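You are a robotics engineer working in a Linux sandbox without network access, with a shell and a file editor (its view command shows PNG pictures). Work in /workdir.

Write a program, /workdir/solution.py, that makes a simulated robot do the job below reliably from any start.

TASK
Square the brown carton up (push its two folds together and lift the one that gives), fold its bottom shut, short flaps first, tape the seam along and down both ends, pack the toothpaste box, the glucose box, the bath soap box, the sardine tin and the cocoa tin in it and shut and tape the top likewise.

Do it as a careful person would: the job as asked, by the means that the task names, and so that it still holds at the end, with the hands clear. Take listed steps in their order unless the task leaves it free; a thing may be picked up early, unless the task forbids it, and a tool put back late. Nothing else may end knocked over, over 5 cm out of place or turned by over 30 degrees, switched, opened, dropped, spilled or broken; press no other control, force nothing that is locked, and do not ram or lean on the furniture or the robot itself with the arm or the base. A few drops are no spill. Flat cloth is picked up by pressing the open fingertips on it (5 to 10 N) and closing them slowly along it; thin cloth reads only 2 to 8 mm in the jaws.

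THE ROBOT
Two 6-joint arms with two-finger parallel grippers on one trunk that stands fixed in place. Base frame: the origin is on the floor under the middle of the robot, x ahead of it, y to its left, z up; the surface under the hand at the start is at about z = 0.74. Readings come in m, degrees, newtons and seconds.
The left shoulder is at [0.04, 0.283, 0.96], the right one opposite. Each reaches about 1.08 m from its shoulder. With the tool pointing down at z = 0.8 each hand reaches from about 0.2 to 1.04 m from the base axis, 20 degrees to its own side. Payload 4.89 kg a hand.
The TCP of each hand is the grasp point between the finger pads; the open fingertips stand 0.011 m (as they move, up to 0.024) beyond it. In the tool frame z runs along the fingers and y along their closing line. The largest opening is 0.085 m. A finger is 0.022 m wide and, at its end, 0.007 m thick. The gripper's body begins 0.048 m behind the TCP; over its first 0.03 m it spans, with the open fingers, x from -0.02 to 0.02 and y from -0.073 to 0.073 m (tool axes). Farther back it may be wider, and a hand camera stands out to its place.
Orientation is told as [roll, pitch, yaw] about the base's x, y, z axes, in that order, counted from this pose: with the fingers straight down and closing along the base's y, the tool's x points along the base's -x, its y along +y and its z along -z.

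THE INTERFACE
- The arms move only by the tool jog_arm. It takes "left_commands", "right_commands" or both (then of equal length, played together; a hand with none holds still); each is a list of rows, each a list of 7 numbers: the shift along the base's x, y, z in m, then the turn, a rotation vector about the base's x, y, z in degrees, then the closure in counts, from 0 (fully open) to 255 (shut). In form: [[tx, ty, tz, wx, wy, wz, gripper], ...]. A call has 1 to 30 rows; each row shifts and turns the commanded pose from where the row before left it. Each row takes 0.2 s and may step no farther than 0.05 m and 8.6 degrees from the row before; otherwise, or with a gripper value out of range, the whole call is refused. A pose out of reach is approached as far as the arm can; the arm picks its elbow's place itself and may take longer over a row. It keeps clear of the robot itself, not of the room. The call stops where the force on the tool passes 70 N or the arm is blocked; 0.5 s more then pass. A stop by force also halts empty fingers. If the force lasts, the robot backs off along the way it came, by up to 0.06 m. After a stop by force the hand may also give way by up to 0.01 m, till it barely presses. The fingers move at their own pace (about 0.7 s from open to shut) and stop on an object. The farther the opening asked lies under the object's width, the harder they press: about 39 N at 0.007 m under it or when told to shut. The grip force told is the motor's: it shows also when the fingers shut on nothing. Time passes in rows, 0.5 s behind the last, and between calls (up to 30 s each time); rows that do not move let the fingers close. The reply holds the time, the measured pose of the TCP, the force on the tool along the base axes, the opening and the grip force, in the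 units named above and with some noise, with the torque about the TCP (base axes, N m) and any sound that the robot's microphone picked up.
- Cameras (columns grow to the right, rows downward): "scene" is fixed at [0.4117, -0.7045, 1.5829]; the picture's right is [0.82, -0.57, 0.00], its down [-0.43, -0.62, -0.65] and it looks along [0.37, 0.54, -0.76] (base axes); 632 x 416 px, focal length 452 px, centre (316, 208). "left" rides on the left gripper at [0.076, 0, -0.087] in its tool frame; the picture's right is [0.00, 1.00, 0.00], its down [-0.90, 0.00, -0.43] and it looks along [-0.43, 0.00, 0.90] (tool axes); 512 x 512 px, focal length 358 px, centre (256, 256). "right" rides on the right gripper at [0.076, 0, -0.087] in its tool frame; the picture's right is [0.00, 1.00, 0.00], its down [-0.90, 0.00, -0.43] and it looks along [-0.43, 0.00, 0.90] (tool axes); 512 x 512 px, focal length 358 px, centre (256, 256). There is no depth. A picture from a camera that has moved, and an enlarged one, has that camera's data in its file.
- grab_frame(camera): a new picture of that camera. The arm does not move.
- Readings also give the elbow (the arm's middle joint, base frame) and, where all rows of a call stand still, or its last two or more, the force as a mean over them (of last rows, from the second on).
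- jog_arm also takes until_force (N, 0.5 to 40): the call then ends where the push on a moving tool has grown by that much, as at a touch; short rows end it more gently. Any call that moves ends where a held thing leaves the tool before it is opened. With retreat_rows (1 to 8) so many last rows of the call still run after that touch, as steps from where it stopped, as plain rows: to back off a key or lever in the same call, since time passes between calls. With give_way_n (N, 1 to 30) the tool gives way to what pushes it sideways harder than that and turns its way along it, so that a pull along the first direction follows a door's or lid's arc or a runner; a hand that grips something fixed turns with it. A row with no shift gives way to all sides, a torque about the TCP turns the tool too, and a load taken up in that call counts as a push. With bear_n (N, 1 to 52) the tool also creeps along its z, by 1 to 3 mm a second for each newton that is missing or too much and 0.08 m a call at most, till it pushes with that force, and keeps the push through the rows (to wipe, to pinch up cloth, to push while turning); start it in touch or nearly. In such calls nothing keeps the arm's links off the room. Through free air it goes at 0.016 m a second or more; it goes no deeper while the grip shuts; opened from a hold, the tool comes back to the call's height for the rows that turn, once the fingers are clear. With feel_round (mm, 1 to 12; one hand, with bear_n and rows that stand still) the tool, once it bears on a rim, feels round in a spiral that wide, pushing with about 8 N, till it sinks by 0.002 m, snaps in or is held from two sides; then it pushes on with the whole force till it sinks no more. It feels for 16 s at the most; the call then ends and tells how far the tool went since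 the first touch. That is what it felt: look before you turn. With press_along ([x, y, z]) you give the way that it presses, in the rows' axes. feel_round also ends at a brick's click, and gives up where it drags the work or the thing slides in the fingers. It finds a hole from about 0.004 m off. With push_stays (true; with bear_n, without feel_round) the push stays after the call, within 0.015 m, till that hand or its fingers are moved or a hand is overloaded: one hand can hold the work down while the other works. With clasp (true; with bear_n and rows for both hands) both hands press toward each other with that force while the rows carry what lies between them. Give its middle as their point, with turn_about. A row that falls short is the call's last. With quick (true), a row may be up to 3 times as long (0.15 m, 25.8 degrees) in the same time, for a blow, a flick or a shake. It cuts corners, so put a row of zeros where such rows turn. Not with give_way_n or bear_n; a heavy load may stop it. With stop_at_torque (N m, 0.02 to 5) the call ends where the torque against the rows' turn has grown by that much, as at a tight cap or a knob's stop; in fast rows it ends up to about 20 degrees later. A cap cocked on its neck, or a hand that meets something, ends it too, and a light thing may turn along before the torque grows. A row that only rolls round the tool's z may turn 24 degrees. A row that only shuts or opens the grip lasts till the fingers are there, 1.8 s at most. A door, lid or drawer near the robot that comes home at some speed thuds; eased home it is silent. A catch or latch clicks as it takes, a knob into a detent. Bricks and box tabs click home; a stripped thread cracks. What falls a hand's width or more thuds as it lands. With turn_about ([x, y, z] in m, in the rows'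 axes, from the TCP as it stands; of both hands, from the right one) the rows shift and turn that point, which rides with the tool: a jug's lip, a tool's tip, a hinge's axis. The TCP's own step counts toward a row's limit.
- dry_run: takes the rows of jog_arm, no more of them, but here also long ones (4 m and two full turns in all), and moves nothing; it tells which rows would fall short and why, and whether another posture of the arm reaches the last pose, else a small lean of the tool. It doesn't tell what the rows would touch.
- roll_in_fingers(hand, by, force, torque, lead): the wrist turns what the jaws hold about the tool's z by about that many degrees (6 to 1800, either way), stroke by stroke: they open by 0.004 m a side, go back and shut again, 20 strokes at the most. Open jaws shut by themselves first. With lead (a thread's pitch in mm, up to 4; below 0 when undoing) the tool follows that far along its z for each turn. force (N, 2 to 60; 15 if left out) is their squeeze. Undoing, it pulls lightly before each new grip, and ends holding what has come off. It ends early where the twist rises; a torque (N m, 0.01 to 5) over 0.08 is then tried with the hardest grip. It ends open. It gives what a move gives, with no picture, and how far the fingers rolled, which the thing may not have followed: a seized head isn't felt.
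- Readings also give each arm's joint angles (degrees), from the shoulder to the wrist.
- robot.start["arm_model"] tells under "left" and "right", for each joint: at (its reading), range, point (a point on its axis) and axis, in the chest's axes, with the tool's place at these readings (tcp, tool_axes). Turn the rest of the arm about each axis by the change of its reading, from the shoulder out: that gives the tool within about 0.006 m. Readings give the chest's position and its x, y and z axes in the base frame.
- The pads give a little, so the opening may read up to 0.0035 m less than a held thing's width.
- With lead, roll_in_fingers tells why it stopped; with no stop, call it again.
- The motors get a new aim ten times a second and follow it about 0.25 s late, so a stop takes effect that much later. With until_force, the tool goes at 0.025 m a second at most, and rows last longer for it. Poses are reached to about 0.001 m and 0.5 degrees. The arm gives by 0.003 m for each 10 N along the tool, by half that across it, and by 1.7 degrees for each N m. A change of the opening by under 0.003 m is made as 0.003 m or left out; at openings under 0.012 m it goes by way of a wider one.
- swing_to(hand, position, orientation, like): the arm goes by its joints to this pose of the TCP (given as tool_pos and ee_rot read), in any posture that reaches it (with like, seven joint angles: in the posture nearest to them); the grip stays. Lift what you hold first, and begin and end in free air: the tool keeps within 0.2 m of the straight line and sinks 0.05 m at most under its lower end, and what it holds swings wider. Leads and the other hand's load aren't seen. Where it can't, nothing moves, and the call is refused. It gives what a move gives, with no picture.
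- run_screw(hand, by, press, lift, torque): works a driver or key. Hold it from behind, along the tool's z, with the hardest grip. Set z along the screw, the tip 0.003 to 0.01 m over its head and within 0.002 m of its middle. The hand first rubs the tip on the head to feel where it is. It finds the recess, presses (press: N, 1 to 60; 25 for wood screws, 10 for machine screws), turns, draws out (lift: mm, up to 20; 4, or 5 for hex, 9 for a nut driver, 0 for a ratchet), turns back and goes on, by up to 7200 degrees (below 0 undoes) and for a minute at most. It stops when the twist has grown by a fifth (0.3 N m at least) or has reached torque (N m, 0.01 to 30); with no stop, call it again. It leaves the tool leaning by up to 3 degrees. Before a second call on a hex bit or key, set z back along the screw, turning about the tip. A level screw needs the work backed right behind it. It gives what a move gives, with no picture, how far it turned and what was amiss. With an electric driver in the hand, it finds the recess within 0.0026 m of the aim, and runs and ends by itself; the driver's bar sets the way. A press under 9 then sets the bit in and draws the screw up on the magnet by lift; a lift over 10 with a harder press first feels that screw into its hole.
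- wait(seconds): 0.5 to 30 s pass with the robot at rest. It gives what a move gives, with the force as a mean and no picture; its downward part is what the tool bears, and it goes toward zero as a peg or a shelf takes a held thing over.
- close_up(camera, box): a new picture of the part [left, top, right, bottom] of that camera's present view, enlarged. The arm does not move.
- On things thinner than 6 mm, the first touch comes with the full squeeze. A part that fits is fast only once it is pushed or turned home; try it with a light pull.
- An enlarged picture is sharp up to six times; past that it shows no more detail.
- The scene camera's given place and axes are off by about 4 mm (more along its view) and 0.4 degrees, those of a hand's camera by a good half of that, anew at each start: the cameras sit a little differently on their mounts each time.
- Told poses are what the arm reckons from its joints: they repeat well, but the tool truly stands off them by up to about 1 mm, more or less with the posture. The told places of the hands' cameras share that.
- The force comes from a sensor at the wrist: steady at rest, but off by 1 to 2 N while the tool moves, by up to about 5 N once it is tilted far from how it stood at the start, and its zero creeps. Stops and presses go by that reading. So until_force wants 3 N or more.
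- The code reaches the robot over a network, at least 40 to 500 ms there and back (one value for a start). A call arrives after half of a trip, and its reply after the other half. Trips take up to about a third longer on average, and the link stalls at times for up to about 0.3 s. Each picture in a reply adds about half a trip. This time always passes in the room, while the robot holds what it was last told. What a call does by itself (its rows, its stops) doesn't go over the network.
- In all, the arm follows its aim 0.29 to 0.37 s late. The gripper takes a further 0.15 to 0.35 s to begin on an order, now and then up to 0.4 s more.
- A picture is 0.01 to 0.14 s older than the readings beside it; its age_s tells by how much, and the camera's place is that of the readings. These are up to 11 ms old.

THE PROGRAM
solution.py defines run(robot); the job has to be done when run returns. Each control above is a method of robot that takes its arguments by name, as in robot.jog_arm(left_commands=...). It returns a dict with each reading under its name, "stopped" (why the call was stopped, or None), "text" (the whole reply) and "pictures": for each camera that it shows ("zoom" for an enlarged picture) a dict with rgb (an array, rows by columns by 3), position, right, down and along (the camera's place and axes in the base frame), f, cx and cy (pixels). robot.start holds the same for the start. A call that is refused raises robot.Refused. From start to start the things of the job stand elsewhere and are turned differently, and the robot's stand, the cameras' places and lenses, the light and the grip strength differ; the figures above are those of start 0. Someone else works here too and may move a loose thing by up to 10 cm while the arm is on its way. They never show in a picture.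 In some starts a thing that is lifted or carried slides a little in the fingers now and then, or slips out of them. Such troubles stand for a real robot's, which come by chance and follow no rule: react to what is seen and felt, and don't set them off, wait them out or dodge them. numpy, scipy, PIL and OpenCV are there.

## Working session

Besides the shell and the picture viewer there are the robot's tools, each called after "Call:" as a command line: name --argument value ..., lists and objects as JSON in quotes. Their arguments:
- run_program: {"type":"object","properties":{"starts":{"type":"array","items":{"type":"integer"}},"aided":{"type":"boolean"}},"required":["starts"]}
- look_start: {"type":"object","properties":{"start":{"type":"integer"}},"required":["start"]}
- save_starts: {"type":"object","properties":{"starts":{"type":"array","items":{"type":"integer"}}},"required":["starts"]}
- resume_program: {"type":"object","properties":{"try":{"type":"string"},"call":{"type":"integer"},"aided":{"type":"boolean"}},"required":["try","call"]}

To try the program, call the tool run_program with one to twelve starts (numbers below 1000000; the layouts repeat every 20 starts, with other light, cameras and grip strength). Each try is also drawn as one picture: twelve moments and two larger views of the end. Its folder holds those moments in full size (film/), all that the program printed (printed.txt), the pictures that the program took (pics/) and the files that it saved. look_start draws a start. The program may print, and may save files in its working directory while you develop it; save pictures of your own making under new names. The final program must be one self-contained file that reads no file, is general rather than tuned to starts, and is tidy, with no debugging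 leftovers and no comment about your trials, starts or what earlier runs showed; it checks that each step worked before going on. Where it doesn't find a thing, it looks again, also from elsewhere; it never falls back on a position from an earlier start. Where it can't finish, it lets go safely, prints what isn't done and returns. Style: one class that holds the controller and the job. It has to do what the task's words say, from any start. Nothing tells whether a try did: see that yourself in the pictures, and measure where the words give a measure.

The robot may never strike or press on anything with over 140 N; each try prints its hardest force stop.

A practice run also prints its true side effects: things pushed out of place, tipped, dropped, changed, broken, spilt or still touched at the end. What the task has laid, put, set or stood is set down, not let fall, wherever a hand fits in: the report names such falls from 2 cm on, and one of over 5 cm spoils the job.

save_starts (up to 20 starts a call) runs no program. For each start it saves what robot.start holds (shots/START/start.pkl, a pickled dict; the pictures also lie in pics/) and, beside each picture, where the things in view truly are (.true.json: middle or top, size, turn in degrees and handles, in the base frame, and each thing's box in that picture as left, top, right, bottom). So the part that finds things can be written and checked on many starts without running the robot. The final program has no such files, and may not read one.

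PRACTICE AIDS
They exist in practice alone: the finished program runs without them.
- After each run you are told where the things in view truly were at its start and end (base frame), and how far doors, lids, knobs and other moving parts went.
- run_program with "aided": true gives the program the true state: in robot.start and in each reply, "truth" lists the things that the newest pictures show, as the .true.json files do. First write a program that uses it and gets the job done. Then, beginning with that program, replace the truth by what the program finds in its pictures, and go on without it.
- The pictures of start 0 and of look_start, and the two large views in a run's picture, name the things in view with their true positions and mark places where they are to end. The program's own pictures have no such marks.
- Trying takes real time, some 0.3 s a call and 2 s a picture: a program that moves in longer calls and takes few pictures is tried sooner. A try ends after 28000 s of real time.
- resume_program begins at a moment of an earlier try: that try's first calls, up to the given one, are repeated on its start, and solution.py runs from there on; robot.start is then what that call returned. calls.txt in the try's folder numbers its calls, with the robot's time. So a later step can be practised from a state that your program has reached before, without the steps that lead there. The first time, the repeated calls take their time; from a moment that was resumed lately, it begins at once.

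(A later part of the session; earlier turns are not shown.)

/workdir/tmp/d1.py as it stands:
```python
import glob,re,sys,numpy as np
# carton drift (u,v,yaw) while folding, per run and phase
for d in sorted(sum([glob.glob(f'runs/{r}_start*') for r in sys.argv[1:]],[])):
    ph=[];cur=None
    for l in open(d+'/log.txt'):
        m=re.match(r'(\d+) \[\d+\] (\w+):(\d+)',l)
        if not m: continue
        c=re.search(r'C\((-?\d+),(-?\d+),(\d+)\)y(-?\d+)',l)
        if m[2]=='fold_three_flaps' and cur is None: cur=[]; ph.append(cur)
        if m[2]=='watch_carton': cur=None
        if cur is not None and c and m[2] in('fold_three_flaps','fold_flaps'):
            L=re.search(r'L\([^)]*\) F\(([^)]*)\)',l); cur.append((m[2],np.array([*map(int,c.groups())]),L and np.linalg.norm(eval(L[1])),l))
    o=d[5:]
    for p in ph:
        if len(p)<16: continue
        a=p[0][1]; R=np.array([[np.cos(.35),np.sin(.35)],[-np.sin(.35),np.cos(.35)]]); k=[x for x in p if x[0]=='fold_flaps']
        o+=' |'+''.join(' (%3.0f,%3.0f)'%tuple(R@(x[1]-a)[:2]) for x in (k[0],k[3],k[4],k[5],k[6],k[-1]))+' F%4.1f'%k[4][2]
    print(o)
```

Call:
run_program --starts '[73,79,80,81,82,83,84,85,86,87]' --aided true

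```text
start 73: the program ran to its end; ended at 618 s after 328 calls; force stops 0; side effects: none; picture: runs/040_start73/film.png
truly, at the start (base frame, m): brown carton middle [0.637, -0.11, 0.742], turned -113.0 degrees; toothpaste box middle [0.553, 0.227, 0.757], turned 7.0 degrees; brown carton inside top [0.596, -0.092, 0.828], turned -113.0 degrees; glucose box middle [0.702, 0.121, 0.76], turned -7.0 degrees; bath soap box middle [0.562, 0.132, 0.756], turned -106.0 degrees; sardine tin middle [0.653, 0.352, 0.753], turned 105.0 degrees; cocoa tin middle [0.476, 0.029, 0.762], turned 5.0 degrees; brown carton back bottom flap middle [0.483, -0.229, 0.752], turned to 0.0 degrees (shut 90.0, open 0.0); brown carton back wall middle [0.569, -0.266, 0.752], turned to 178.0 degrees (shut 90.0, open 0.0); brown carton right bottom flap middle [0.473, -0.263, 0.745], turned to -0.0 degrees (shut 90.0, open 0.0); brown carton right wall middle [0.555, -0.298, 0.745], turned to 2.0 degrees (shut 90.0, open 0.0); brown carton front bottom flap middle [0.55, -0.073, 0.742], turned to 0.0 degrees (shut 90.0, open 0.0); brown carton left bottom flap middle [0.568, -0.042, 0.749], turned to 0.0 degrees (shut 90.0, open 0.0); brown carton left wall middle [0.651, -0.078, 0.749], turned to 2.0 degrees (shut 90.0, open 0.0); brown carton back top flap middle [0.655, -0.303, 0.752], turned to 0.0 degrees (shut 90.0, open 0.0); brown carton right top flap middle [0.638, -0.334, 0.745], turned to -0.0 degrees (shut 90.0, open 0.0)
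truly, at the end (base frame, m): brown carton middle [0.657, -0.183, 0.792], turned -71.0 degrees; red tape gun middle [0.608, -0.507, 0.769], turned 2.0 degrees; brown carton right wall middle [0.614, -0.327, 0.792], turned to 89.6 degrees (shut 90.0, open 0.0)
truly, parts that move: brown carton back bottom flap turns from 90 (shut) to 0 (open) degrees: 0 at the start, 0 to 90.3 on the way, 90 at the end; brown carton back wall turns from 90 (shut) to 0 (open) degrees: 178 at the start, 45 to 178 on the way, 90.4 at the end; brown carton right bottom flap turns from 90 (shut) to 0 (open) degrees: -0 at the start, -0 to 91.4 on the way, 89.7 at the end; brown carton right wall turns from 90 (shut) to 0 (open) degrees: 2 at the start, 2 to 135 on the way, 89.6 at the end; brown carton front bottom flap turns from 90 (shut) to 0 (open) degrees: 0 at the start, -0.8 to 90.3 on the way, 90 at the end; brown carton left bottom flap turns from 90 (shut) to 0 (open) degrees: 0 at the start, 0 to 93.7 on the way, 89.7 at the end; brown carton left wall turns from 90 (shut) to 0 (open) degrees: 2 at the start, 2 to 135 on the way, 89.6 at the end; brown carton back top flap turns from 90 (shut) to 0 (open) degrees: 0 at the start, -0.9 to 90.3 on the way, 90.1 at the end
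The carton is packed and taped.

start 79: the program ran to its end; ended at 702 s after 333 calls; force stops 0; side effects: none; picture: runs/040_start79/film.png
truly, at the start (base frame, m): brown carton middle [0.627, -0.155, 0.742], turned -101.0 degrees; toothpaste box middle [0.745, 0.253, 0.757], turned -29.0 degrees; brown carton inside top [0.583, -0.147, 0.828], turned -101.0 degrees; glucose box middle [0.713, 0.083, 0.76], turned -165.0 degrees; bath soap box middle [0.502, 0.134, 0.756], turned -65.0 degrees; sardine tin middle [0.589, 0.147, 0.753], turned -92.0 degrees; cocoa tin middle [0.436, 0.028, 0.762], turned -102.0 degrees; brown carton back top flap middle [0.687, -0.34, 0.752], turned to 0.0 degrees (shut 90.0, open 0.0); brown carton back wall middle [0.595, -0.322, 0.752], turned to 178.0 degrees (shut 90.0, open 0.0); brown carton front top flap middle [0.719, -0.173, 0.742], turned to 0.0 degrees (shut 90.0, open 0.0); brown carton left top flap middle [0.722, -0.137, 0.749], turned to 0.0 degrees (shut 90.0, open 0.0); red tape gun middle [0.671, -0.572, 0.769], turned 20.0 degrees; brown carton back bottom flap middle [0.503, -0.304, 0.752], turned to 0.0 degrees (shut 90.0, open 0.0); carton leaflet middle [0.898, -0.114, 0.873], turned -91.0 degrees; brown carton left wall middle [0.634, -0.12, 0.749], turned to 2.0 degrees (shut 90.0, open 0.0); brown carton front bottom flap middle [0.535, -0.137, 0.742], turned to 0.0 degrees (shut 90.0, open 0.0)
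truly, at the end (base frame, m): brown carton middle [0.658, -0.181, 0.792], turned -70.0 degrees; red tape gun middle [0.671, -0.568, 0.769], turned 21.0 degrees; brown carton right wall middle [0.619, -0.326, 0.792], turned to 89.7 degrees (shut 90.0, open 0.0)
truly, parts that move: brown carton back top flap turns from 90 (shut) to 0 (open) degrees: 0 at the start, 0 to 90.3 on the way, 90 at the end; brown carton back wall turns from 90 (shut) to 0 (open) degrees: 178 at the start, 45 to 178 on the way, 90.3 at the end; brown carton front top flap turns from 90 (shut) to 0 (open) degrees: 0 at the start, -0.4 to 90.3 on the way, 90.2 at the end; brown carton left top flap turns from 90 (shut) to 0 (open) degrees: 0 at the start, 0 to 92.8 on the way, 89.9 at the end; brown carton back bottom flap turns from 90 (shut) to 0 (open) degrees: 0 at the start, 0 to 90.3 on the way, 90 at the end; brown carton left wall turns from 90 (shut) to 0 (open) degrees: 2 at the start, 2 to 135 on the way, 89.7 at the end; brown carton front bottom flap turns from 90 (shut) to 0 (open) degrees: 0 at the start, 0 to 90.3 on the way, 90 at the end; brown carton left bottom flap turns from 90 (shut) to 0 (open) degrees: 0 at the start, 0 to 93.7 on the way, 89.7 at the end
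The carton is packed and taped.

start 80: the program ran to its end; ended at 747 s after 399 calls; force stops 0; side effects: none; picture: runs/040_start80/film.png
truly, at the start (base frame, m): brown carton middle [0.796, -0.198, 0.742], turned -94.0 degrees; toothpaste box middle [0.631, 0.265, 0.757], turned -163.0 degrees; brown carton inside top [0.751, -0.195, 0.828], turned -94.0 degrees; glucose box middle [0.604, 0.147, 0.76], turned 138.0 degrees; bath soap box middle [0.756, 0.022, 0.756], turned 104.0 degrees; sardine tin middle [0.952, 0.068, 0.753], turned 103.0 degrees; cocoa tin middle [0.582, -0.067, 0.762], turned -87.0 degrees; brown carton back bottom flap middle [0.69, -0.361, 0.752], turned to 0.0 degrees (shut 90.0, open 0.0); brown carton back wall middle [0.784, -0.367, 0.752], turned to 178.0 degrees (shut 90.0, open 0.0); brown carton front bottom flap middle [0.702, -0.191, 0.742], turned to 0.0 degrees (shut 90.0, open 0.0); brown carton back top flap middle [0.877, -0.374, 0.752], turned to 0.0 degrees (shut 90.0, open 0.0); brown carton left bottom flap middle [0.708, -0.157, 0.749], turned to 0.0 degrees (shut 90.0, open 0.0); brown carton left wall middle [0.798, -0.163, 0.749], turned to 2.0 degrees (shut 90.0, open 0.0); red tape gun middle [0.848, -0.629, 0.769], turned 4.0 degrees
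truly, at the end (base frame, m): brown carton middle [0.724, -0.12, 0.792], turned -70.0 degrees
truly, parts that move: brown carton back bottom flap turns from 90 (shut) to 0 (open) degrees: 0 at the start, -0.1 to 90.3 on the way, 90 at the end; brown carton back wall turns from 90 (shut) to 0 (open) degrees: 178 at the start, 45 to 178 on the way, 90.3 at the end; brown carton front bottom flap turns from 90 (shut) to 0 (open) degrees: 0 at the start, -0.3 to 90.3 on the way, 90 at the end; brown carton back top flap turns from 90 (shut) to 0 (open) degrees: 0 at the start, -0.1 to 90.3 on the way, 90.1 at the end; brown carton left bottom flap turns from 90 (shut) to 0 (open) degrees: 0 at the start, 0 to 92.4 on the way, 89.7 at the end; brown carton left wall turns from 90 (shut) to 0 (open) degrees: 2 at the start, 2 to 135 on the way, 89.7 at the end; brown carton left top flap turns from 90 (shut) to 0 (open) degrees: 0 at the start, 0 to 91.1 on the way, 89.9 at the end; brown carton front top flap turns from 90 (shut) to 0 (open) degrees: 0 at the start, -0.4 to 90.3 on the way, 90.2 at the end
Mishap: the bath soap box is not properly in the fingers
Mishap: a pose is out of reach
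The carton is packed and taped.

start 81: the program ran to its end; ended at 715 s after 371 calls; force stops 0; side effects: none; picture: runs/040_start81/film.png
truly, at the start (base frame, m): brown carton middle [0.716, -0.148, 0.742], turned -114.0 degrees; toothpaste box middle [0.752, 0.077, 0.757], turned 65.0 degrees; brown carton inside top [0.675, -0.13, 0.828], turned -114.0 degrees; glucose box middle [0.894, 0.135, 0.76], turned 95.0 degrees; bath soap box middle [0.552, 0.206, 0.756], turned -96.0 degrees; sardine tin middle [0.725, 0.209, 0.753], turned -8.0 degrees; cocoa tin middle [0.592, 0.072, 0.762], turned -26.0 degrees; brown carton back bottom flap middle [0.562, -0.265, 0.752], turned to 0.0 degrees (shut 90.0, open 0.0); brown carton back wall middle [0.648, -0.303, 0.752], turned to 178.0 degrees (shut 90.0, open 0.0); brown carton back top flap middle [0.734, -0.341, 0.752], turned to 0.0 degrees (shut 90.0, open 0.0); brown carton front bottom flap middle [0.63, -0.11, 0.742], turned to 0.0 degrees (shut 90.0, open 0.0); brown carton left bottom flap middle [0.648, -0.079, 0.749], turned to 0.0 degrees (shut 90.0, open 0.0); brown carton left wall middle [0.73, -0.115, 0.749], turned to 2.0 degrees (shut 90.0, open 0.0); brown carton front top flap middle [0.802, -0.185, 0.742], turned to 0.0 degrees (shut 90.0, open 0.0); brown carton left top flap middle [0.813, -0.152, 0.749], turned to 0.0 degrees (shut 90.0, open 0.0)
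truly, at the end (base frame, m): brown carton middle [0.677, -0.173, 0.792], turned -70.0 degrees
truly, parts that move: brown carton back bottom flap turns from 90 (shut) to 0 (open) degrees: 0 at the start, 0 to 90.3 on the way, 90 at the end; brown carton back wall turns from 90 (shut) to 0 (open) degrees: 178 at the start, 45 to 178 on the way, 90.3 at the end; brown carton back top flap turns from 90 (shut) to 0 (open) degrees: 0 at the start, 0 to 90.3 on the way, 90.1 at the end; brown carton front bottom flap turns from 90 (shut) to 0 (open) degrees: 0 at the start, 0 to 90.3 on the way, 90 at the end; brown carton left bottom flap turns from 90 (shut) to 0 (open) degrees: 0 at the start, 0 to 93.5 on the way, 89.7 at the end; brown carton left wall turns from 90 (shut) to 0 (open) degrees: 2 at the start, 2 to 135 on the way, 89.7 at the end; brown carton front top flap turns from 90 (shut) to 0 (open) degrees: 0 at the start, -0.4 to 90.3 on the way, 90.2 at the end; brown carton left top flap turns from 90 (shut) to 0 (open) degrees: 0 at the start, 0 to 91.9 on the way, 89.9 at the end
Mishap: stopped in row 4 (left hand): the held thing left the tool; the commanded pose is now the measured one
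The carton is packed and taped.

start 82: the program ran to its end; ended at 714 s after 349 calls; force stops 0; side effects: none; picture: runs/040_start82/film.png
truly, at the start (base frame, m): brown carton middle [0.532, -0.26, 0.742], turned -97.0 degrees; toothpaste box middle [0.693, 0.116, 0.757], turned -11.0 degrees; brown carton inside top [0.488, -0.255, 0.828], turned -97.0 degrees; glucose box middle [0.687, -0.085, 0.76], turned -41.0 degrees; bath soap box middle [0.502, -0.07, 0.756], turned -82.0 degrees; sardine tin middle [0.466, 0.06, 0.753], turned -57.0 degrees; cocoa tin middle [0.585, -0.065, 0.762], turned -73.0 degrees; brown carton back top flap middle [0.605, -0.44, 0.752], turned to 0.0 degrees (shut 90.0, open 0.0); brown carton right top flap middle [0.597, -0.475, 0.745], turned to -0.0 degrees (shut 90.0, open 0.0); brown carton back wall middle [0.512, -0.429, 0.752], turned to 178.0 degrees (shut 90.0, open 0.0); brown carton right wall middle [0.508, -0.464, 0.745], turned to 2.0 degrees (shut 90.0, open 0.0); brown carton back bottom flap middle [0.419, -0.418, 0.752], turned to 0.0 degrees (shut 90.0, open 0.0); brown carton right bottom flap middle [0.418, -0.453, 0.745], turned to -0.0 degrees (shut 90.0, open 0.0); carton leaflet middle [0.855, -0.398, 0.873], turned -89.0 degrees; red tape gun middle [0.611, -0.732, 0.769], turned 11.0 degrees; brown carton front top flap middle [0.626, -0.272, 0.742], turned to 0.0 degrees (shut 90.0, open 0.0)
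truly, at the end (base frame, m): brown carton middle [0.645, -0.201, 0.792], turned -70.0 degrees; red tape gun middle [0.615, -0.727, 0.769], turned 11.0 degrees; brown carton right top flap middle [0.59, -0.305, 0.839], turned to 89.9 degrees (shut 90.0, open 0.0); brown carton right wall middle [0.605, -0.345, 0.792], turned to 89.7 degrees (shut 90.0, open 0.0); brown carton back top flap middle [0.522, -0.246, 0.843], turned to 90.1 degrees (shut 90.0, open 0.0)
truly, parts that move: brown carton back top flap turns from 90 (shut) to 0 (open) degrees: 0 at the start, -0.2 to 90.3 on the way, 90.1 at the end; brown carton right top flap turns from 90 (shut) to 0 (open) degrees: -0 at the start, -0 to 91.8 on the way, 89.9 at the end; brown carton back wall turns from 90 (shut) to 0 (open) degrees: 178 at the start, 45 to 178 on the way, 90.3 at the end; brown carton right wall turns from 90 (shut) to 0 (open) degrees: 2 at the start, 2 to 135 on the way, 89.7 at the end; brown carton back bottom flap turns from 90 (shut) to 0 (open) degrees: 0 at the start, 0 to 90.3 on the way, 90 at the end; brown carton right bottom flap turns from 90 (shut) to 0 (open) degrees: -0 at the start, -0 to 94.5 on the way, 89.7 at the end; brown carton front top flap turns from 90 (shut) to 0 (open) degrees: 0 at the start, -0.7 to 90.3 on the way, 90.2 at the end; brown carton left wall turns from 90 (shut) to 0 (open) degrees: 2 at the start, 2 to 135 on the way, 89.7 at the end
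The carton is packed and taped.

start 83: the program ran to its end; ended at 713 s after 384 calls; force stops 0; side effects: none; picture: runs/040_start83/film.png
truly, at the start (base frame, m): brown carton middle [0.642, -0.214, 0.742], turned -86.0 degrees; toothpaste box middle [0.7, 0.159, 0.757], turned -20.0 degrees; brown carton inside top [0.598, -0.217, 0.828], turned -86.0 degrees; glucose box middle [0.635, -0.016, 0.76], turned -37.0 degrees; bath soap box middle [0.513, -0.024, 0.756], turned 120.0 degrees; sardine tin middle [0.525, 0.12, 0.753], turned -135.0 degrees; cocoa tin middle [0.769, -0.032, 0.762], turned 43.0 degrees; brown carton back bottom flap middle [0.561, -0.39, 0.752], turned to 0.0 degrees (shut 90.0, open 0.0); brown carton back wall middle [0.655, -0.383, 0.752], turned to 178.0 degrees (shut 90.0, open 0.0); brown carton front bottom flap middle [0.549, -0.221, 0.742], turned to 0.0 degrees (shut 90.0, open 0.0); brown carton left bottom flap middle [0.55, -0.185, 0.749], turned to 0.0 degrees (shut 90.0, open 0.0); brown carton left wall middle [0.64, -0.179, 0.749], turned to 2.0 degrees (shut 90.0, open 0.0); brown carton back top flap middle [0.748, -0.376, 0.752], turned to 0.0 degrees (shut 90.0, open 0.0); brown carton front top flap middle [0.736, -0.207, 0.742], turned to 0.0 degrees (shut 90.0, open 0.0); brown carton left top flap middle [0.729, -0.172, 0.749], turned to 0.0 degrees (shut 90.0, open 0.0); red tape gun middle [0.628, -0.581, 0.769], turned 23.0 degrees
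truly, at the end (base frame, m): brown carton middle [0.657, -0.185, 0.792], turned -70.0 degrees; red tape gun middle [0.633, -0.578, 0.769], turned 24.0 degrees; brown carton right wall middle [0.616, -0.329, 0.792], turned to 90.0 degrees (shut 90.0, open 0.0)
truly, parts that move: brown carton back bottom flap turns from 90 (shut) to 0 (open) degrees: 0 at the start, 0 to 90.3 on the way, 90 at the end; brown carton back wall turns from 90 (shut) to 0 (open) degrees: 178 at the start, 45 to 178 on the way, 90 at the end; brown carton front bottom flap turns from 90 (shut) to 0 (open) degrees: 0 at the start, -0.2 to 90.3 on the way, 90 at the end; brown carton left bottom flap turns from 90 (shut) to 0 (open) degrees: 0 at the start, 0 to 96 on the way, 89.7 at the end; brown carton left wall turns from 90 (shut) to 0 (open) degrees: 2 at the start, 2 to 135 on the way, 90 at the end; brown carton back top flap turns from 90 (shut) to 0 (open) degrees: 0 at the start, -0.8 to 90.3 on the way, 90.1 at the end; brown carton front top flap turns from 90 (shut) to 0 (open) degrees: 0 at the start, 0 to 90.3 on the way, 90.2 at the end; brown carton left top flap turns from 90 (shut) to 0 (open) degrees: 0 at the start, 0 to 94 on the way, 89.9 at the end
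Mishap: the glucose box is not properly in the fingers
The carton is packed and taped.

start 84: the program ran to its end; ended at 721 s after 340 calls; force stops 0; side effects: none; picture: runs/040_start84/film.png
truly, at the start (base frame, m): brown carton middle [0.591, -0.106, 0.742], turned -84.0 degrees; toothpaste box middle [0.76, 0.178, 0.757], turned 24.0 degrees; brown carton inside top [0.547, -0.11, 0.828], turned -84.0 degrees; glucose box middle [0.616, 0.089, 0.76], turned -85.0 degrees; bath soap box middle [0.471, 0.086, 0.756], turned -92.0 degrees; sardine tin middle [0.599, 0.212, 0.753], turned 177.0 degrees; cocoa tin middle [0.474, 0.183, 0.762], turned 74.0 degrees; brown carton back wall middle [0.609, -0.275, 0.752], turned to 178.0 degrees (shut 90.0, open 0.0); brown carton back top flap middle [0.702, -0.265, 0.752], turned to 0.0 degrees (shut 90.0, open 0.0); brown carton back bottom flap middle [0.516, -0.284, 0.752], turned to 0.0 degrees (shut 90.0, open 0.0); brown carton left wall middle [0.588, -0.071, 0.749], turned to 2.0 degrees (shut 90.0, open 0.0); brown carton front top flap middle [0.685, -0.096, 0.742], turned to 0.0 degrees (shut 90.0, open 0.0); brown carton left top flap middle [0.677, -0.061, 0.749], turned to 0.0 degrees (shut 90.0, open 0.0); brown carton front bottom flap middle [0.498, -0.115, 0.742], turned to 0.0 degrees (shut 90.0, open 0.0); carton leaflet middle [0.87, -0.188, 0.873], turned -87.0 degrees; brown carton left bottom flap middle [0.498, -0.08, 0.749], turned to 0.0 degrees (shut 90.0, open 0.0)
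truly, at the end (base frame, m): brown carton middle [0.657, -0.176, 0.792], turned -71.0 degrees; red tape gun middle [0.6, -0.558, 0.769], turned 32.0 degrees; brown carton right wall middle [0.614, -0.32, 0.792], turned to 89.7 degrees (shut 90.0, open 0.0)
truly, parts that move: brown carton back wall turns from 90 (shut) to 0 (open) degrees: 178 at the start, 45 to 178 on the way, 90.3 at the end; brown carton back top flap turns from 90 (shut) to 0 (open) degrees: 0 at the start, 0 to 90.3 on the way, 90.1 at the end; brown carton back bottom flap turns from 90 (shut) to 0 (open) degrees: 0 at the start, -0.2 to 90.3 on the way, 90 at the end; brown carton left wall turns from 90 (shut) to 0 (open) degrees: 2 at the start, 2 to 135 on the way, 89.7 at the end; brown carton front top flap turns from 90 (shut) to 0 (open) degrees: 0 at the start, -0.7 to 90.3 on the way, 90.2 at the end; brown carton left top flap turns from 90 (shut) to 0 (open) degrees: 0 at the start, -0.5 to 93.3 on the way, 89.9 at the end; brown carton front bottom flap turns from 90 (shut) to 0 (open) degrees: 0 at the start, 0 to 90.3 on the way, 90 at the end; brown carton left bottom flap turns from 90 (shut) to 0 (open) degrees: 0 at the start, 0 to 95.4 on the way, 89.7 at the end
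Mishap: the toothpaste box is not properly in the fingers
The carton is packed and taped.

start 85: the program ran to its end; ended at 630 s after 327 calls; force stops 0; side effects: none; picture: runs/040_start85/film.png
truly, at the start (base frame, m): toothpaste box middle [0.817, 0.091, 0.757], turned -117.0 degrees; brown carton inside top [0.56, -0.079, 0.828], turned -96.0 degrees; glucose box middle [0.559, 0.183, 0.76], turned 179.0 degrees; bath soap box middle [0.685, 0.106, 0.756], turned 135.0 degrees; sardine tin middle [0.643, 0.306, 0.753], turned 87.0 degrees; cocoa tin middle [0.87, 0.222, 0.762], turned -102.0 degrees; brown carton back wall middle [0.588, -0.253, 0.752], turned to 178.0 degrees (shut 90.0, open 0.0); brown carton back bottom flap middle [0.495, -0.243, 0.752], turned to 0.0 degrees (shut 90.0, open 0.0); brown carton right wall middle [0.584, -0.288, 0.745], turned to 2.0 degrees (shut 90.0, open 0.0); brown carton right bottom flap middle [0.495, -0.279, 0.745], turned to -0.0 degrees (shut 90.0, open 0.0); brown carton back top flap middle [0.681, -0.262, 0.752], turned to 0.0 degrees (shut 90.0, open 0.0); brown carton right top flap middle [0.674, -0.297, 0.745], turned to -0.0 degrees (shut 90.0, open 0.0); brown carton front bottom flap middle [0.511, -0.074, 0.742], turned to 0.0 degrees (shut 90.0, open 0.0); brown carton left wall middle [0.608, -0.049, 0.749], turned to 2.0 degrees (shut 90.0, open 0.0); brown carton left bottom flap middle [0.519, -0.04, 0.749], turned to 0.0 degrees (shut 90.0, open 0.0); brown carton front top flap middle [0.698, -0.093, 0.742], turned to 0.0 degrees (shut 90.0, open 0.0)
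truly, at the end (base frame, m): brown carton middle [0.672, -0.173, 0.792], turned -71.0 degrees; red tape gun middle [0.737, -0.552, 0.769], turned 10.0 degrees
truly, parts that move: brown carton back wall turns from 90 (shut) to 0 (open) degrees: 178 at the start, 45 to 178 on the way, 90.1 at the end; brown carton back bottom flap turns from 90 (shut) to 0 (open) degrees: 0 at the start, -0.2 to 90.3 on the way, 90 at the end; brown carton right wall turns from 90 (shut) to 0 (open) degrees: 2 at the start, 2 to 135 on the way, 89.9 at the end; brown carton right bottom flap turns from 90 (shut) to 0 (open) degrees: -0 at the start, -0 to 94 on the way, 89.7 at the end; brown carton back top flap turns from 90 (shut) to 0 (open) degrees: 0 at the start, -0.5 to 90.3 on the way, 90.1 at the end; brown carton right top flap turns from 90 (shut) to 0 (open) degrees: -0 at the start, -0 to 92.1 on the way, 89.9 at the end; brown carton front bottom flap turns from 90 (shut) to 0 (open) degrees: 0 at the start, 0 to 90.3 on the way, 90 at the end; brown carton left wall turns from 90 (shut) to 0 (open) degrees: 2 at the start, 2 to 135 on the way, 89.9 at the end
The carton is packed and taped.

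start 86: the program ran to its end; ended at 732 s after 340 calls; force stops 0; side effects: none; picture: runs/040_start86/film.png
truly, at the start (base frame, m): brown carton middle [0.696, -0.03, 0.742], turned -118.0 degrees; toothpaste box middle [0.917, 0.096, 0.757], turned 170.0 degrees; brown carton inside top [0.657, -0.009, 0.828], turned -118.0 degrees; glucose box middle [0.819, 0.224, 0.76], turned -19.0 degrees; bath soap box middle [0.637, 0.195, 0.756], turned -3.0 degrees; sardine tin middle [0.687, 0.303, 0.753], turned -66.0 degrees; cocoa tin middle [0.52, 0.155, 0.762], turned -112.0 degrees; brown carton back bottom flap middle [0.534, -0.136, 0.752], turned to 0.0 degrees (shut 90.0, open 0.0); brown carton right bottom flap middle [0.521, -0.169, 0.745], turned to -0.0 degrees (shut 90.0, open 0.0); brown carton back wall middle [0.617, -0.18, 0.752], turned to 178.0 degrees (shut 90.0, open 0.0); brown carton right wall middle [0.6, -0.212, 0.745], turned to 2.0 degrees (shut 90.0, open 0.0); brown carton right top flap middle [0.68, -0.253, 0.745], turned to -0.0 degrees (shut 90.0, open 0.0); brown carton back top flap middle [0.7, -0.224, 0.752], turned to 0.0 degrees (shut 90.0, open 0.0); brown carton front bottom flap middle [0.613, 0.014, 0.742], turned to 0.0 degrees (shut 90.0, open 0.0); brown carton left bottom flap middle [0.633, 0.043, 0.749], turned to 0.0 degrees (shut 90.0, open 0.0); brown carton left wall middle [0.713, 0.001, 0.749], turned to 2.0 degrees (shut 90.0, open 0.0)
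truly, at the end (base frame, m): brown carton middle [0.675, -0.175, 0.792], turned -71.0 degrees; red tape gun middle [0.73, -0.533, 0.769], turned -1.0 degrees
truly, parts that move: brown carton back bottom flap turns from 90 (shut) to 0 (open) degrees: 0 at the start, 0 to 90.3 on the way, 90 at the end; brown carton right bottom flap turns from 90 (shut) to 0 (open) degrees: -0 at the start, -0 to 94.5 on the way, 89.7 at the end; brown carton back wall turns from 90 (shut) to 0 (open) degrees: 178 at the start, 45 to 178 on the way, 90.4 at the end; brown carton right wall turns from 90 (shut) to 0 (open) degrees: 2 at the start, 2 to 135 on the way, 89.6 at the end; brown carton right top flap turns from 90 (shut) to 0 (open) degrees: -0 at the start, -0 to 92 on the way, 89.9 at the end; brown carton back top flap turns from 90 (shut) to 0 (open) degrees: 0 at the start, -0.4 to 90.3 on the way, 90.1 at the end; brown carton front bottom flap turns from 90 (shut) to 0 (open) degrees: 0 at the start, 0 to 90.3 on the way, 90 at the end; brown carton left bottom flap turns from 90 (shut) to 0 (open) degrees: 0 at the start, 0 to 95.2 on the way, 89.7 at the end
The carton is packed and taped.

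start 87: the program ran to its end; ended at 463 s after 242 calls; force stops 2, the hardest at 110 N; side effects: none; picture: runs/040_start87/film.png
truly, at the start (base frame, m): brown carton middle [0.61, -0.265, 0.742], turned -90.0 degrees; toothpaste box middle [0.79, 0.049, 0.757], turned -100.0 degrees; brown carton inside top [0.565, -0.265, 0.828], turned -90.0 degrees; glucose box middle [0.561, -0.033, 0.76], turned 63.0 degrees; bath soap box middle [0.789, -0.092, 0.756], turned -105.0 degrees; sardine tin middle [0.673, 0.141, 0.753], turned 118.0 degrees; cocoa tin middle [0.467, 0.069, 0.762], turned 11.0 degrees; brown carton back wall middle [0.61, -0.435, 0.752], turned to 178.0 degrees (shut 90.0, open 0.0); brown carton back bottom flap middle [0.516, -0.435, 0.752], turned to 0.0 degrees (shut 90.0, open 0.0); brown carton back top flap middle [0.704, -0.435, 0.752], turned to 0.0 degrees (shut 90.0, open 0.0); brown carton right bottom flap middle [0.52, -0.47, 0.745], turned to -0.0 degrees (shut 90.0, open 0.0); red tape gun middle [0.624, -0.701, 0.769], turned 10.0 degrees; brown carton front bottom flap middle [0.516, -0.265, 0.742], turned to 0.0 degrees (shut 90.0, open 0.0); brown carton front top flap middle [0.704, -0.265, 0.742], turned to 0.0 degrees (shut 90.0, open 0.0); brown carton left wall middle [0.61, -0.23, 0.749], turned to 2.0 degrees (shut 90.0, open 0.0); brown carton left bottom flap middle [0.52, -0.23, 0.749], turned to 0.0 degrees (shut 90.0, open 0.0)
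truly, at the end (base frame, m): brown carton middle [0.72, -0.175, 0.792], turned -78.0 degrees; toothpaste box middle [0.648, -0.217, 0.763], turned -167.0 degrees; brown carton inside top [0.635, -0.193, 0.748], turned -78.0 degrees; glucose box middle [0.653, -0.142, 0.767], turned 11.0 degrees; bath soap box middle [0.738, -0.108, 0.756], turned -83.0 degrees; sardine tin middle [0.673, 0.141, 0.753], turned 118.0 degrees; cocoa tin middle [0.467, 0.069, 0.762], turned 11.0 degrees; brown carton front top flap middle [0.726, -0.174, 0.886], turned to -8.0 degrees (shut 90.0, open 0.0); brown carton left top flap middle [0.61, -0.079, 0.882], turned to 5.3 degrees (shut 90.0, open 0.0); brown carton back top flap middle [0.551, -0.213, 0.886], turned to 0.8 degrees (shut 90.0, open 0.0); brown carton right top flap middle [0.66, -0.313, 0.882], turned to -0.0 degrees (shut 90.0, open 0.0); brown carton left wall middle [0.61, -0.075, 0.792], turned to 89.3 degrees (shut 90.0, open 0.0); brown carton front bottom flap middle [0.677, -0.184, 0.742], turned to 90.0 degrees (shut 90.0, open 0.0); brown carton left bottom flap middle [0.619, -0.117, 0.745], turned to 89.7 degrees (shut 90.0, open 0.0); brown carton back wall middle [0.55, -0.213, 0.792], turned to 90.7 degrees (shut 90.0, open 0.0); brown carton right wall middle [0.66, -0.313, 0.792], turned to 89.3 degrees (shut 90.0, open 0.0)
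truly, parts that move: brown carton back wall turns from 90 (shut) to 0 (open) degrees: 178 at the start, 45 to 178 on the way, 90.7 at the end; brown carton back bottom flap turns from 90 (shut) to 0 (open) degrees: 0 at the start, -0.7 to 90.3 on the way, 90 at the end; brown carton back top flap turns from 90 (shut) to 0 (open) degrees: 0 at the start, 0 to 2 on the way, 0.8 at the end; brown carton right bottom flap turns from 90 (shut) to 0 (open) degrees: -0 at the start, -0 to 95.2 on the way, 89.7 at the end; brown carton front bottom flap turns from 90 (shut) to 0 (open) degrees: 0 at the start, 0 to 90.3 on the way, 90 at the end; brown carton front top flap turns from 90 (shut) to 0 (open) degrees: 0 at the start, -12.4 to 1.4 on the way, -8 at the end; brown carton left wall turns from 90 (shut) to 0 (open) degrees: 2 at the start, 2 to 135 on the way, 89.3 at the end; brown carton left bottom flap turns from 90 (shut) to 0 (open) degrees: 0 at the start, 0 to 94.2 on the way, 89.7 at the end
Mishap: the bath soap box is not properly in the fingers
Mishap: stopped in row 5 (left hand): the force on the tool passed its limit at 81 N (the readings are from after the stop); the commanded pose is now the measured one
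Mishap: stopped in row 2 (left hand): the force on the tool passed its limit at 110 N (the readings are from after the stop); the commanded pose is now the measured one
Giving up: a pose is out of reach. Not done: pack the goods, shut and tape the top, put the tape gun back.
```

```bash
cd /workdir; python3 tmp/d1.py 040; cat runs/040_start*/printed.txt | sort | uniq -c
```

```text
040_start73 | (  0,  0) ( -2,  1) ( -3,  1) ( -3,  1) ( -3,  1) ( -3,  1) F 6.7 | (  0,  0) ( -2, -2) ( -2, -2) ( -2, -2) ( -2, -2) ( -2, -2) F 6.6
040_start79 | ( -1, -1) ( -1, -2) ( -1, -2) ( -1, -2) ( -1, -2) ( -1, -2) F 5.7 | (  0,  0) (  0,  0) (  0,  0) (  0,  0) (  0,  0) (  0,  0) F 5.5
040_start80 | (  2, -2) (  1, -1) (  1, -1) (  2, -2) (  1, -1) (  2, -2) F 5.8 | (  1, -0) (  1,  1) (  1,  1) (  1,  1) (  1,  1) (  1,  1) F 5.5
040_start81 | ( -2, -0) ( -1, -1) ( -2, -0) ( -1, -1) ( -3, -1) ( -3, -1) F 5.2 | ( -1,  0) ( -1,  0) ( -1,  0) ( -1,  0) ( -1,  0) ( -1,  0) F 4.8
040_start82 | (  0,  1) (  0,  1) (  0,  1) (  0,  1) (  0,  1) ( -1,  1) F 5.6 | ( -0, -1) (  1, -1) (  1, -1) (  1, -1) (  1, -1) (  1, -1) F 5.6
040_start83 | ( -2, -6) ( -3, -6) ( -3, -6) ( -2, -7) ( -2, -7) ( -2, -7) F 9.2 | ( -1,  0) ( -2, -0) ( -2, -0) ( -2, -0) ( -2, -0) ( -2, -0) F 8.7
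040_start84 | (  1,  7) (  1,  8) (  1,  7) (  1,  7) (  1,  7) (  1,  7) F 7.1 | (  2,  3) (  1,  4) (  1,  4) (  1,  4) (  1,  4) (  1,  4) F 8.1
040_start85 | ( -1, -1) ( -1, -1) ( -2, -2) ( -2, -2) ( -3, -1) ( -1, -1) F 7.3 | (  0,  0) ( -1, -1) ( -1, -1) ( -2, -2) ( -2, -2) ( -2, -2) F 7.1
040_start86 | ( -2,  1) ( -2,  1) ( -2,  1) ( -2,  1) ( -2,  1) ( -2,  1) F 6.3 | (  0,  0) ( -4, -2) ( -4, -2) ( -4, -2) ( -4, -2) ( -4, -2) F 7.7
040_start87 | (  1,  1) (  2, -1) (  2,  0) (  2,  0) (  2, -1) (  2,  0) F 4.7
      1 Giving up: a pose is out of reach. Not done: pack the goods, shut and tape the top, put the tape gun back.
      1 Mishap: a pose is out of reach
      1 Mishap: stopped in row 2 (left hand): the force on the tool passed its limit at 110 N (the readings are from after the stop); the commanded pose is now the measured one
      1 Mishap: stopped in row 4 (left hand): the held thing left the tool; the commanded pose is now the measured one
      1 Mishap: stopped in row 5 (left hand): the force on the tool passed its limit at 81 N (the readings are from after the stop); the commanded pose is now the measured one
      2 Mishap: the bath soap box is not properly in the fingers
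      1 Mishap: the glucose box is not properly in the fingers
      1 Mishap: the toothpaste box is not properly in the fingers
      9 The carton is packed and taped.
```

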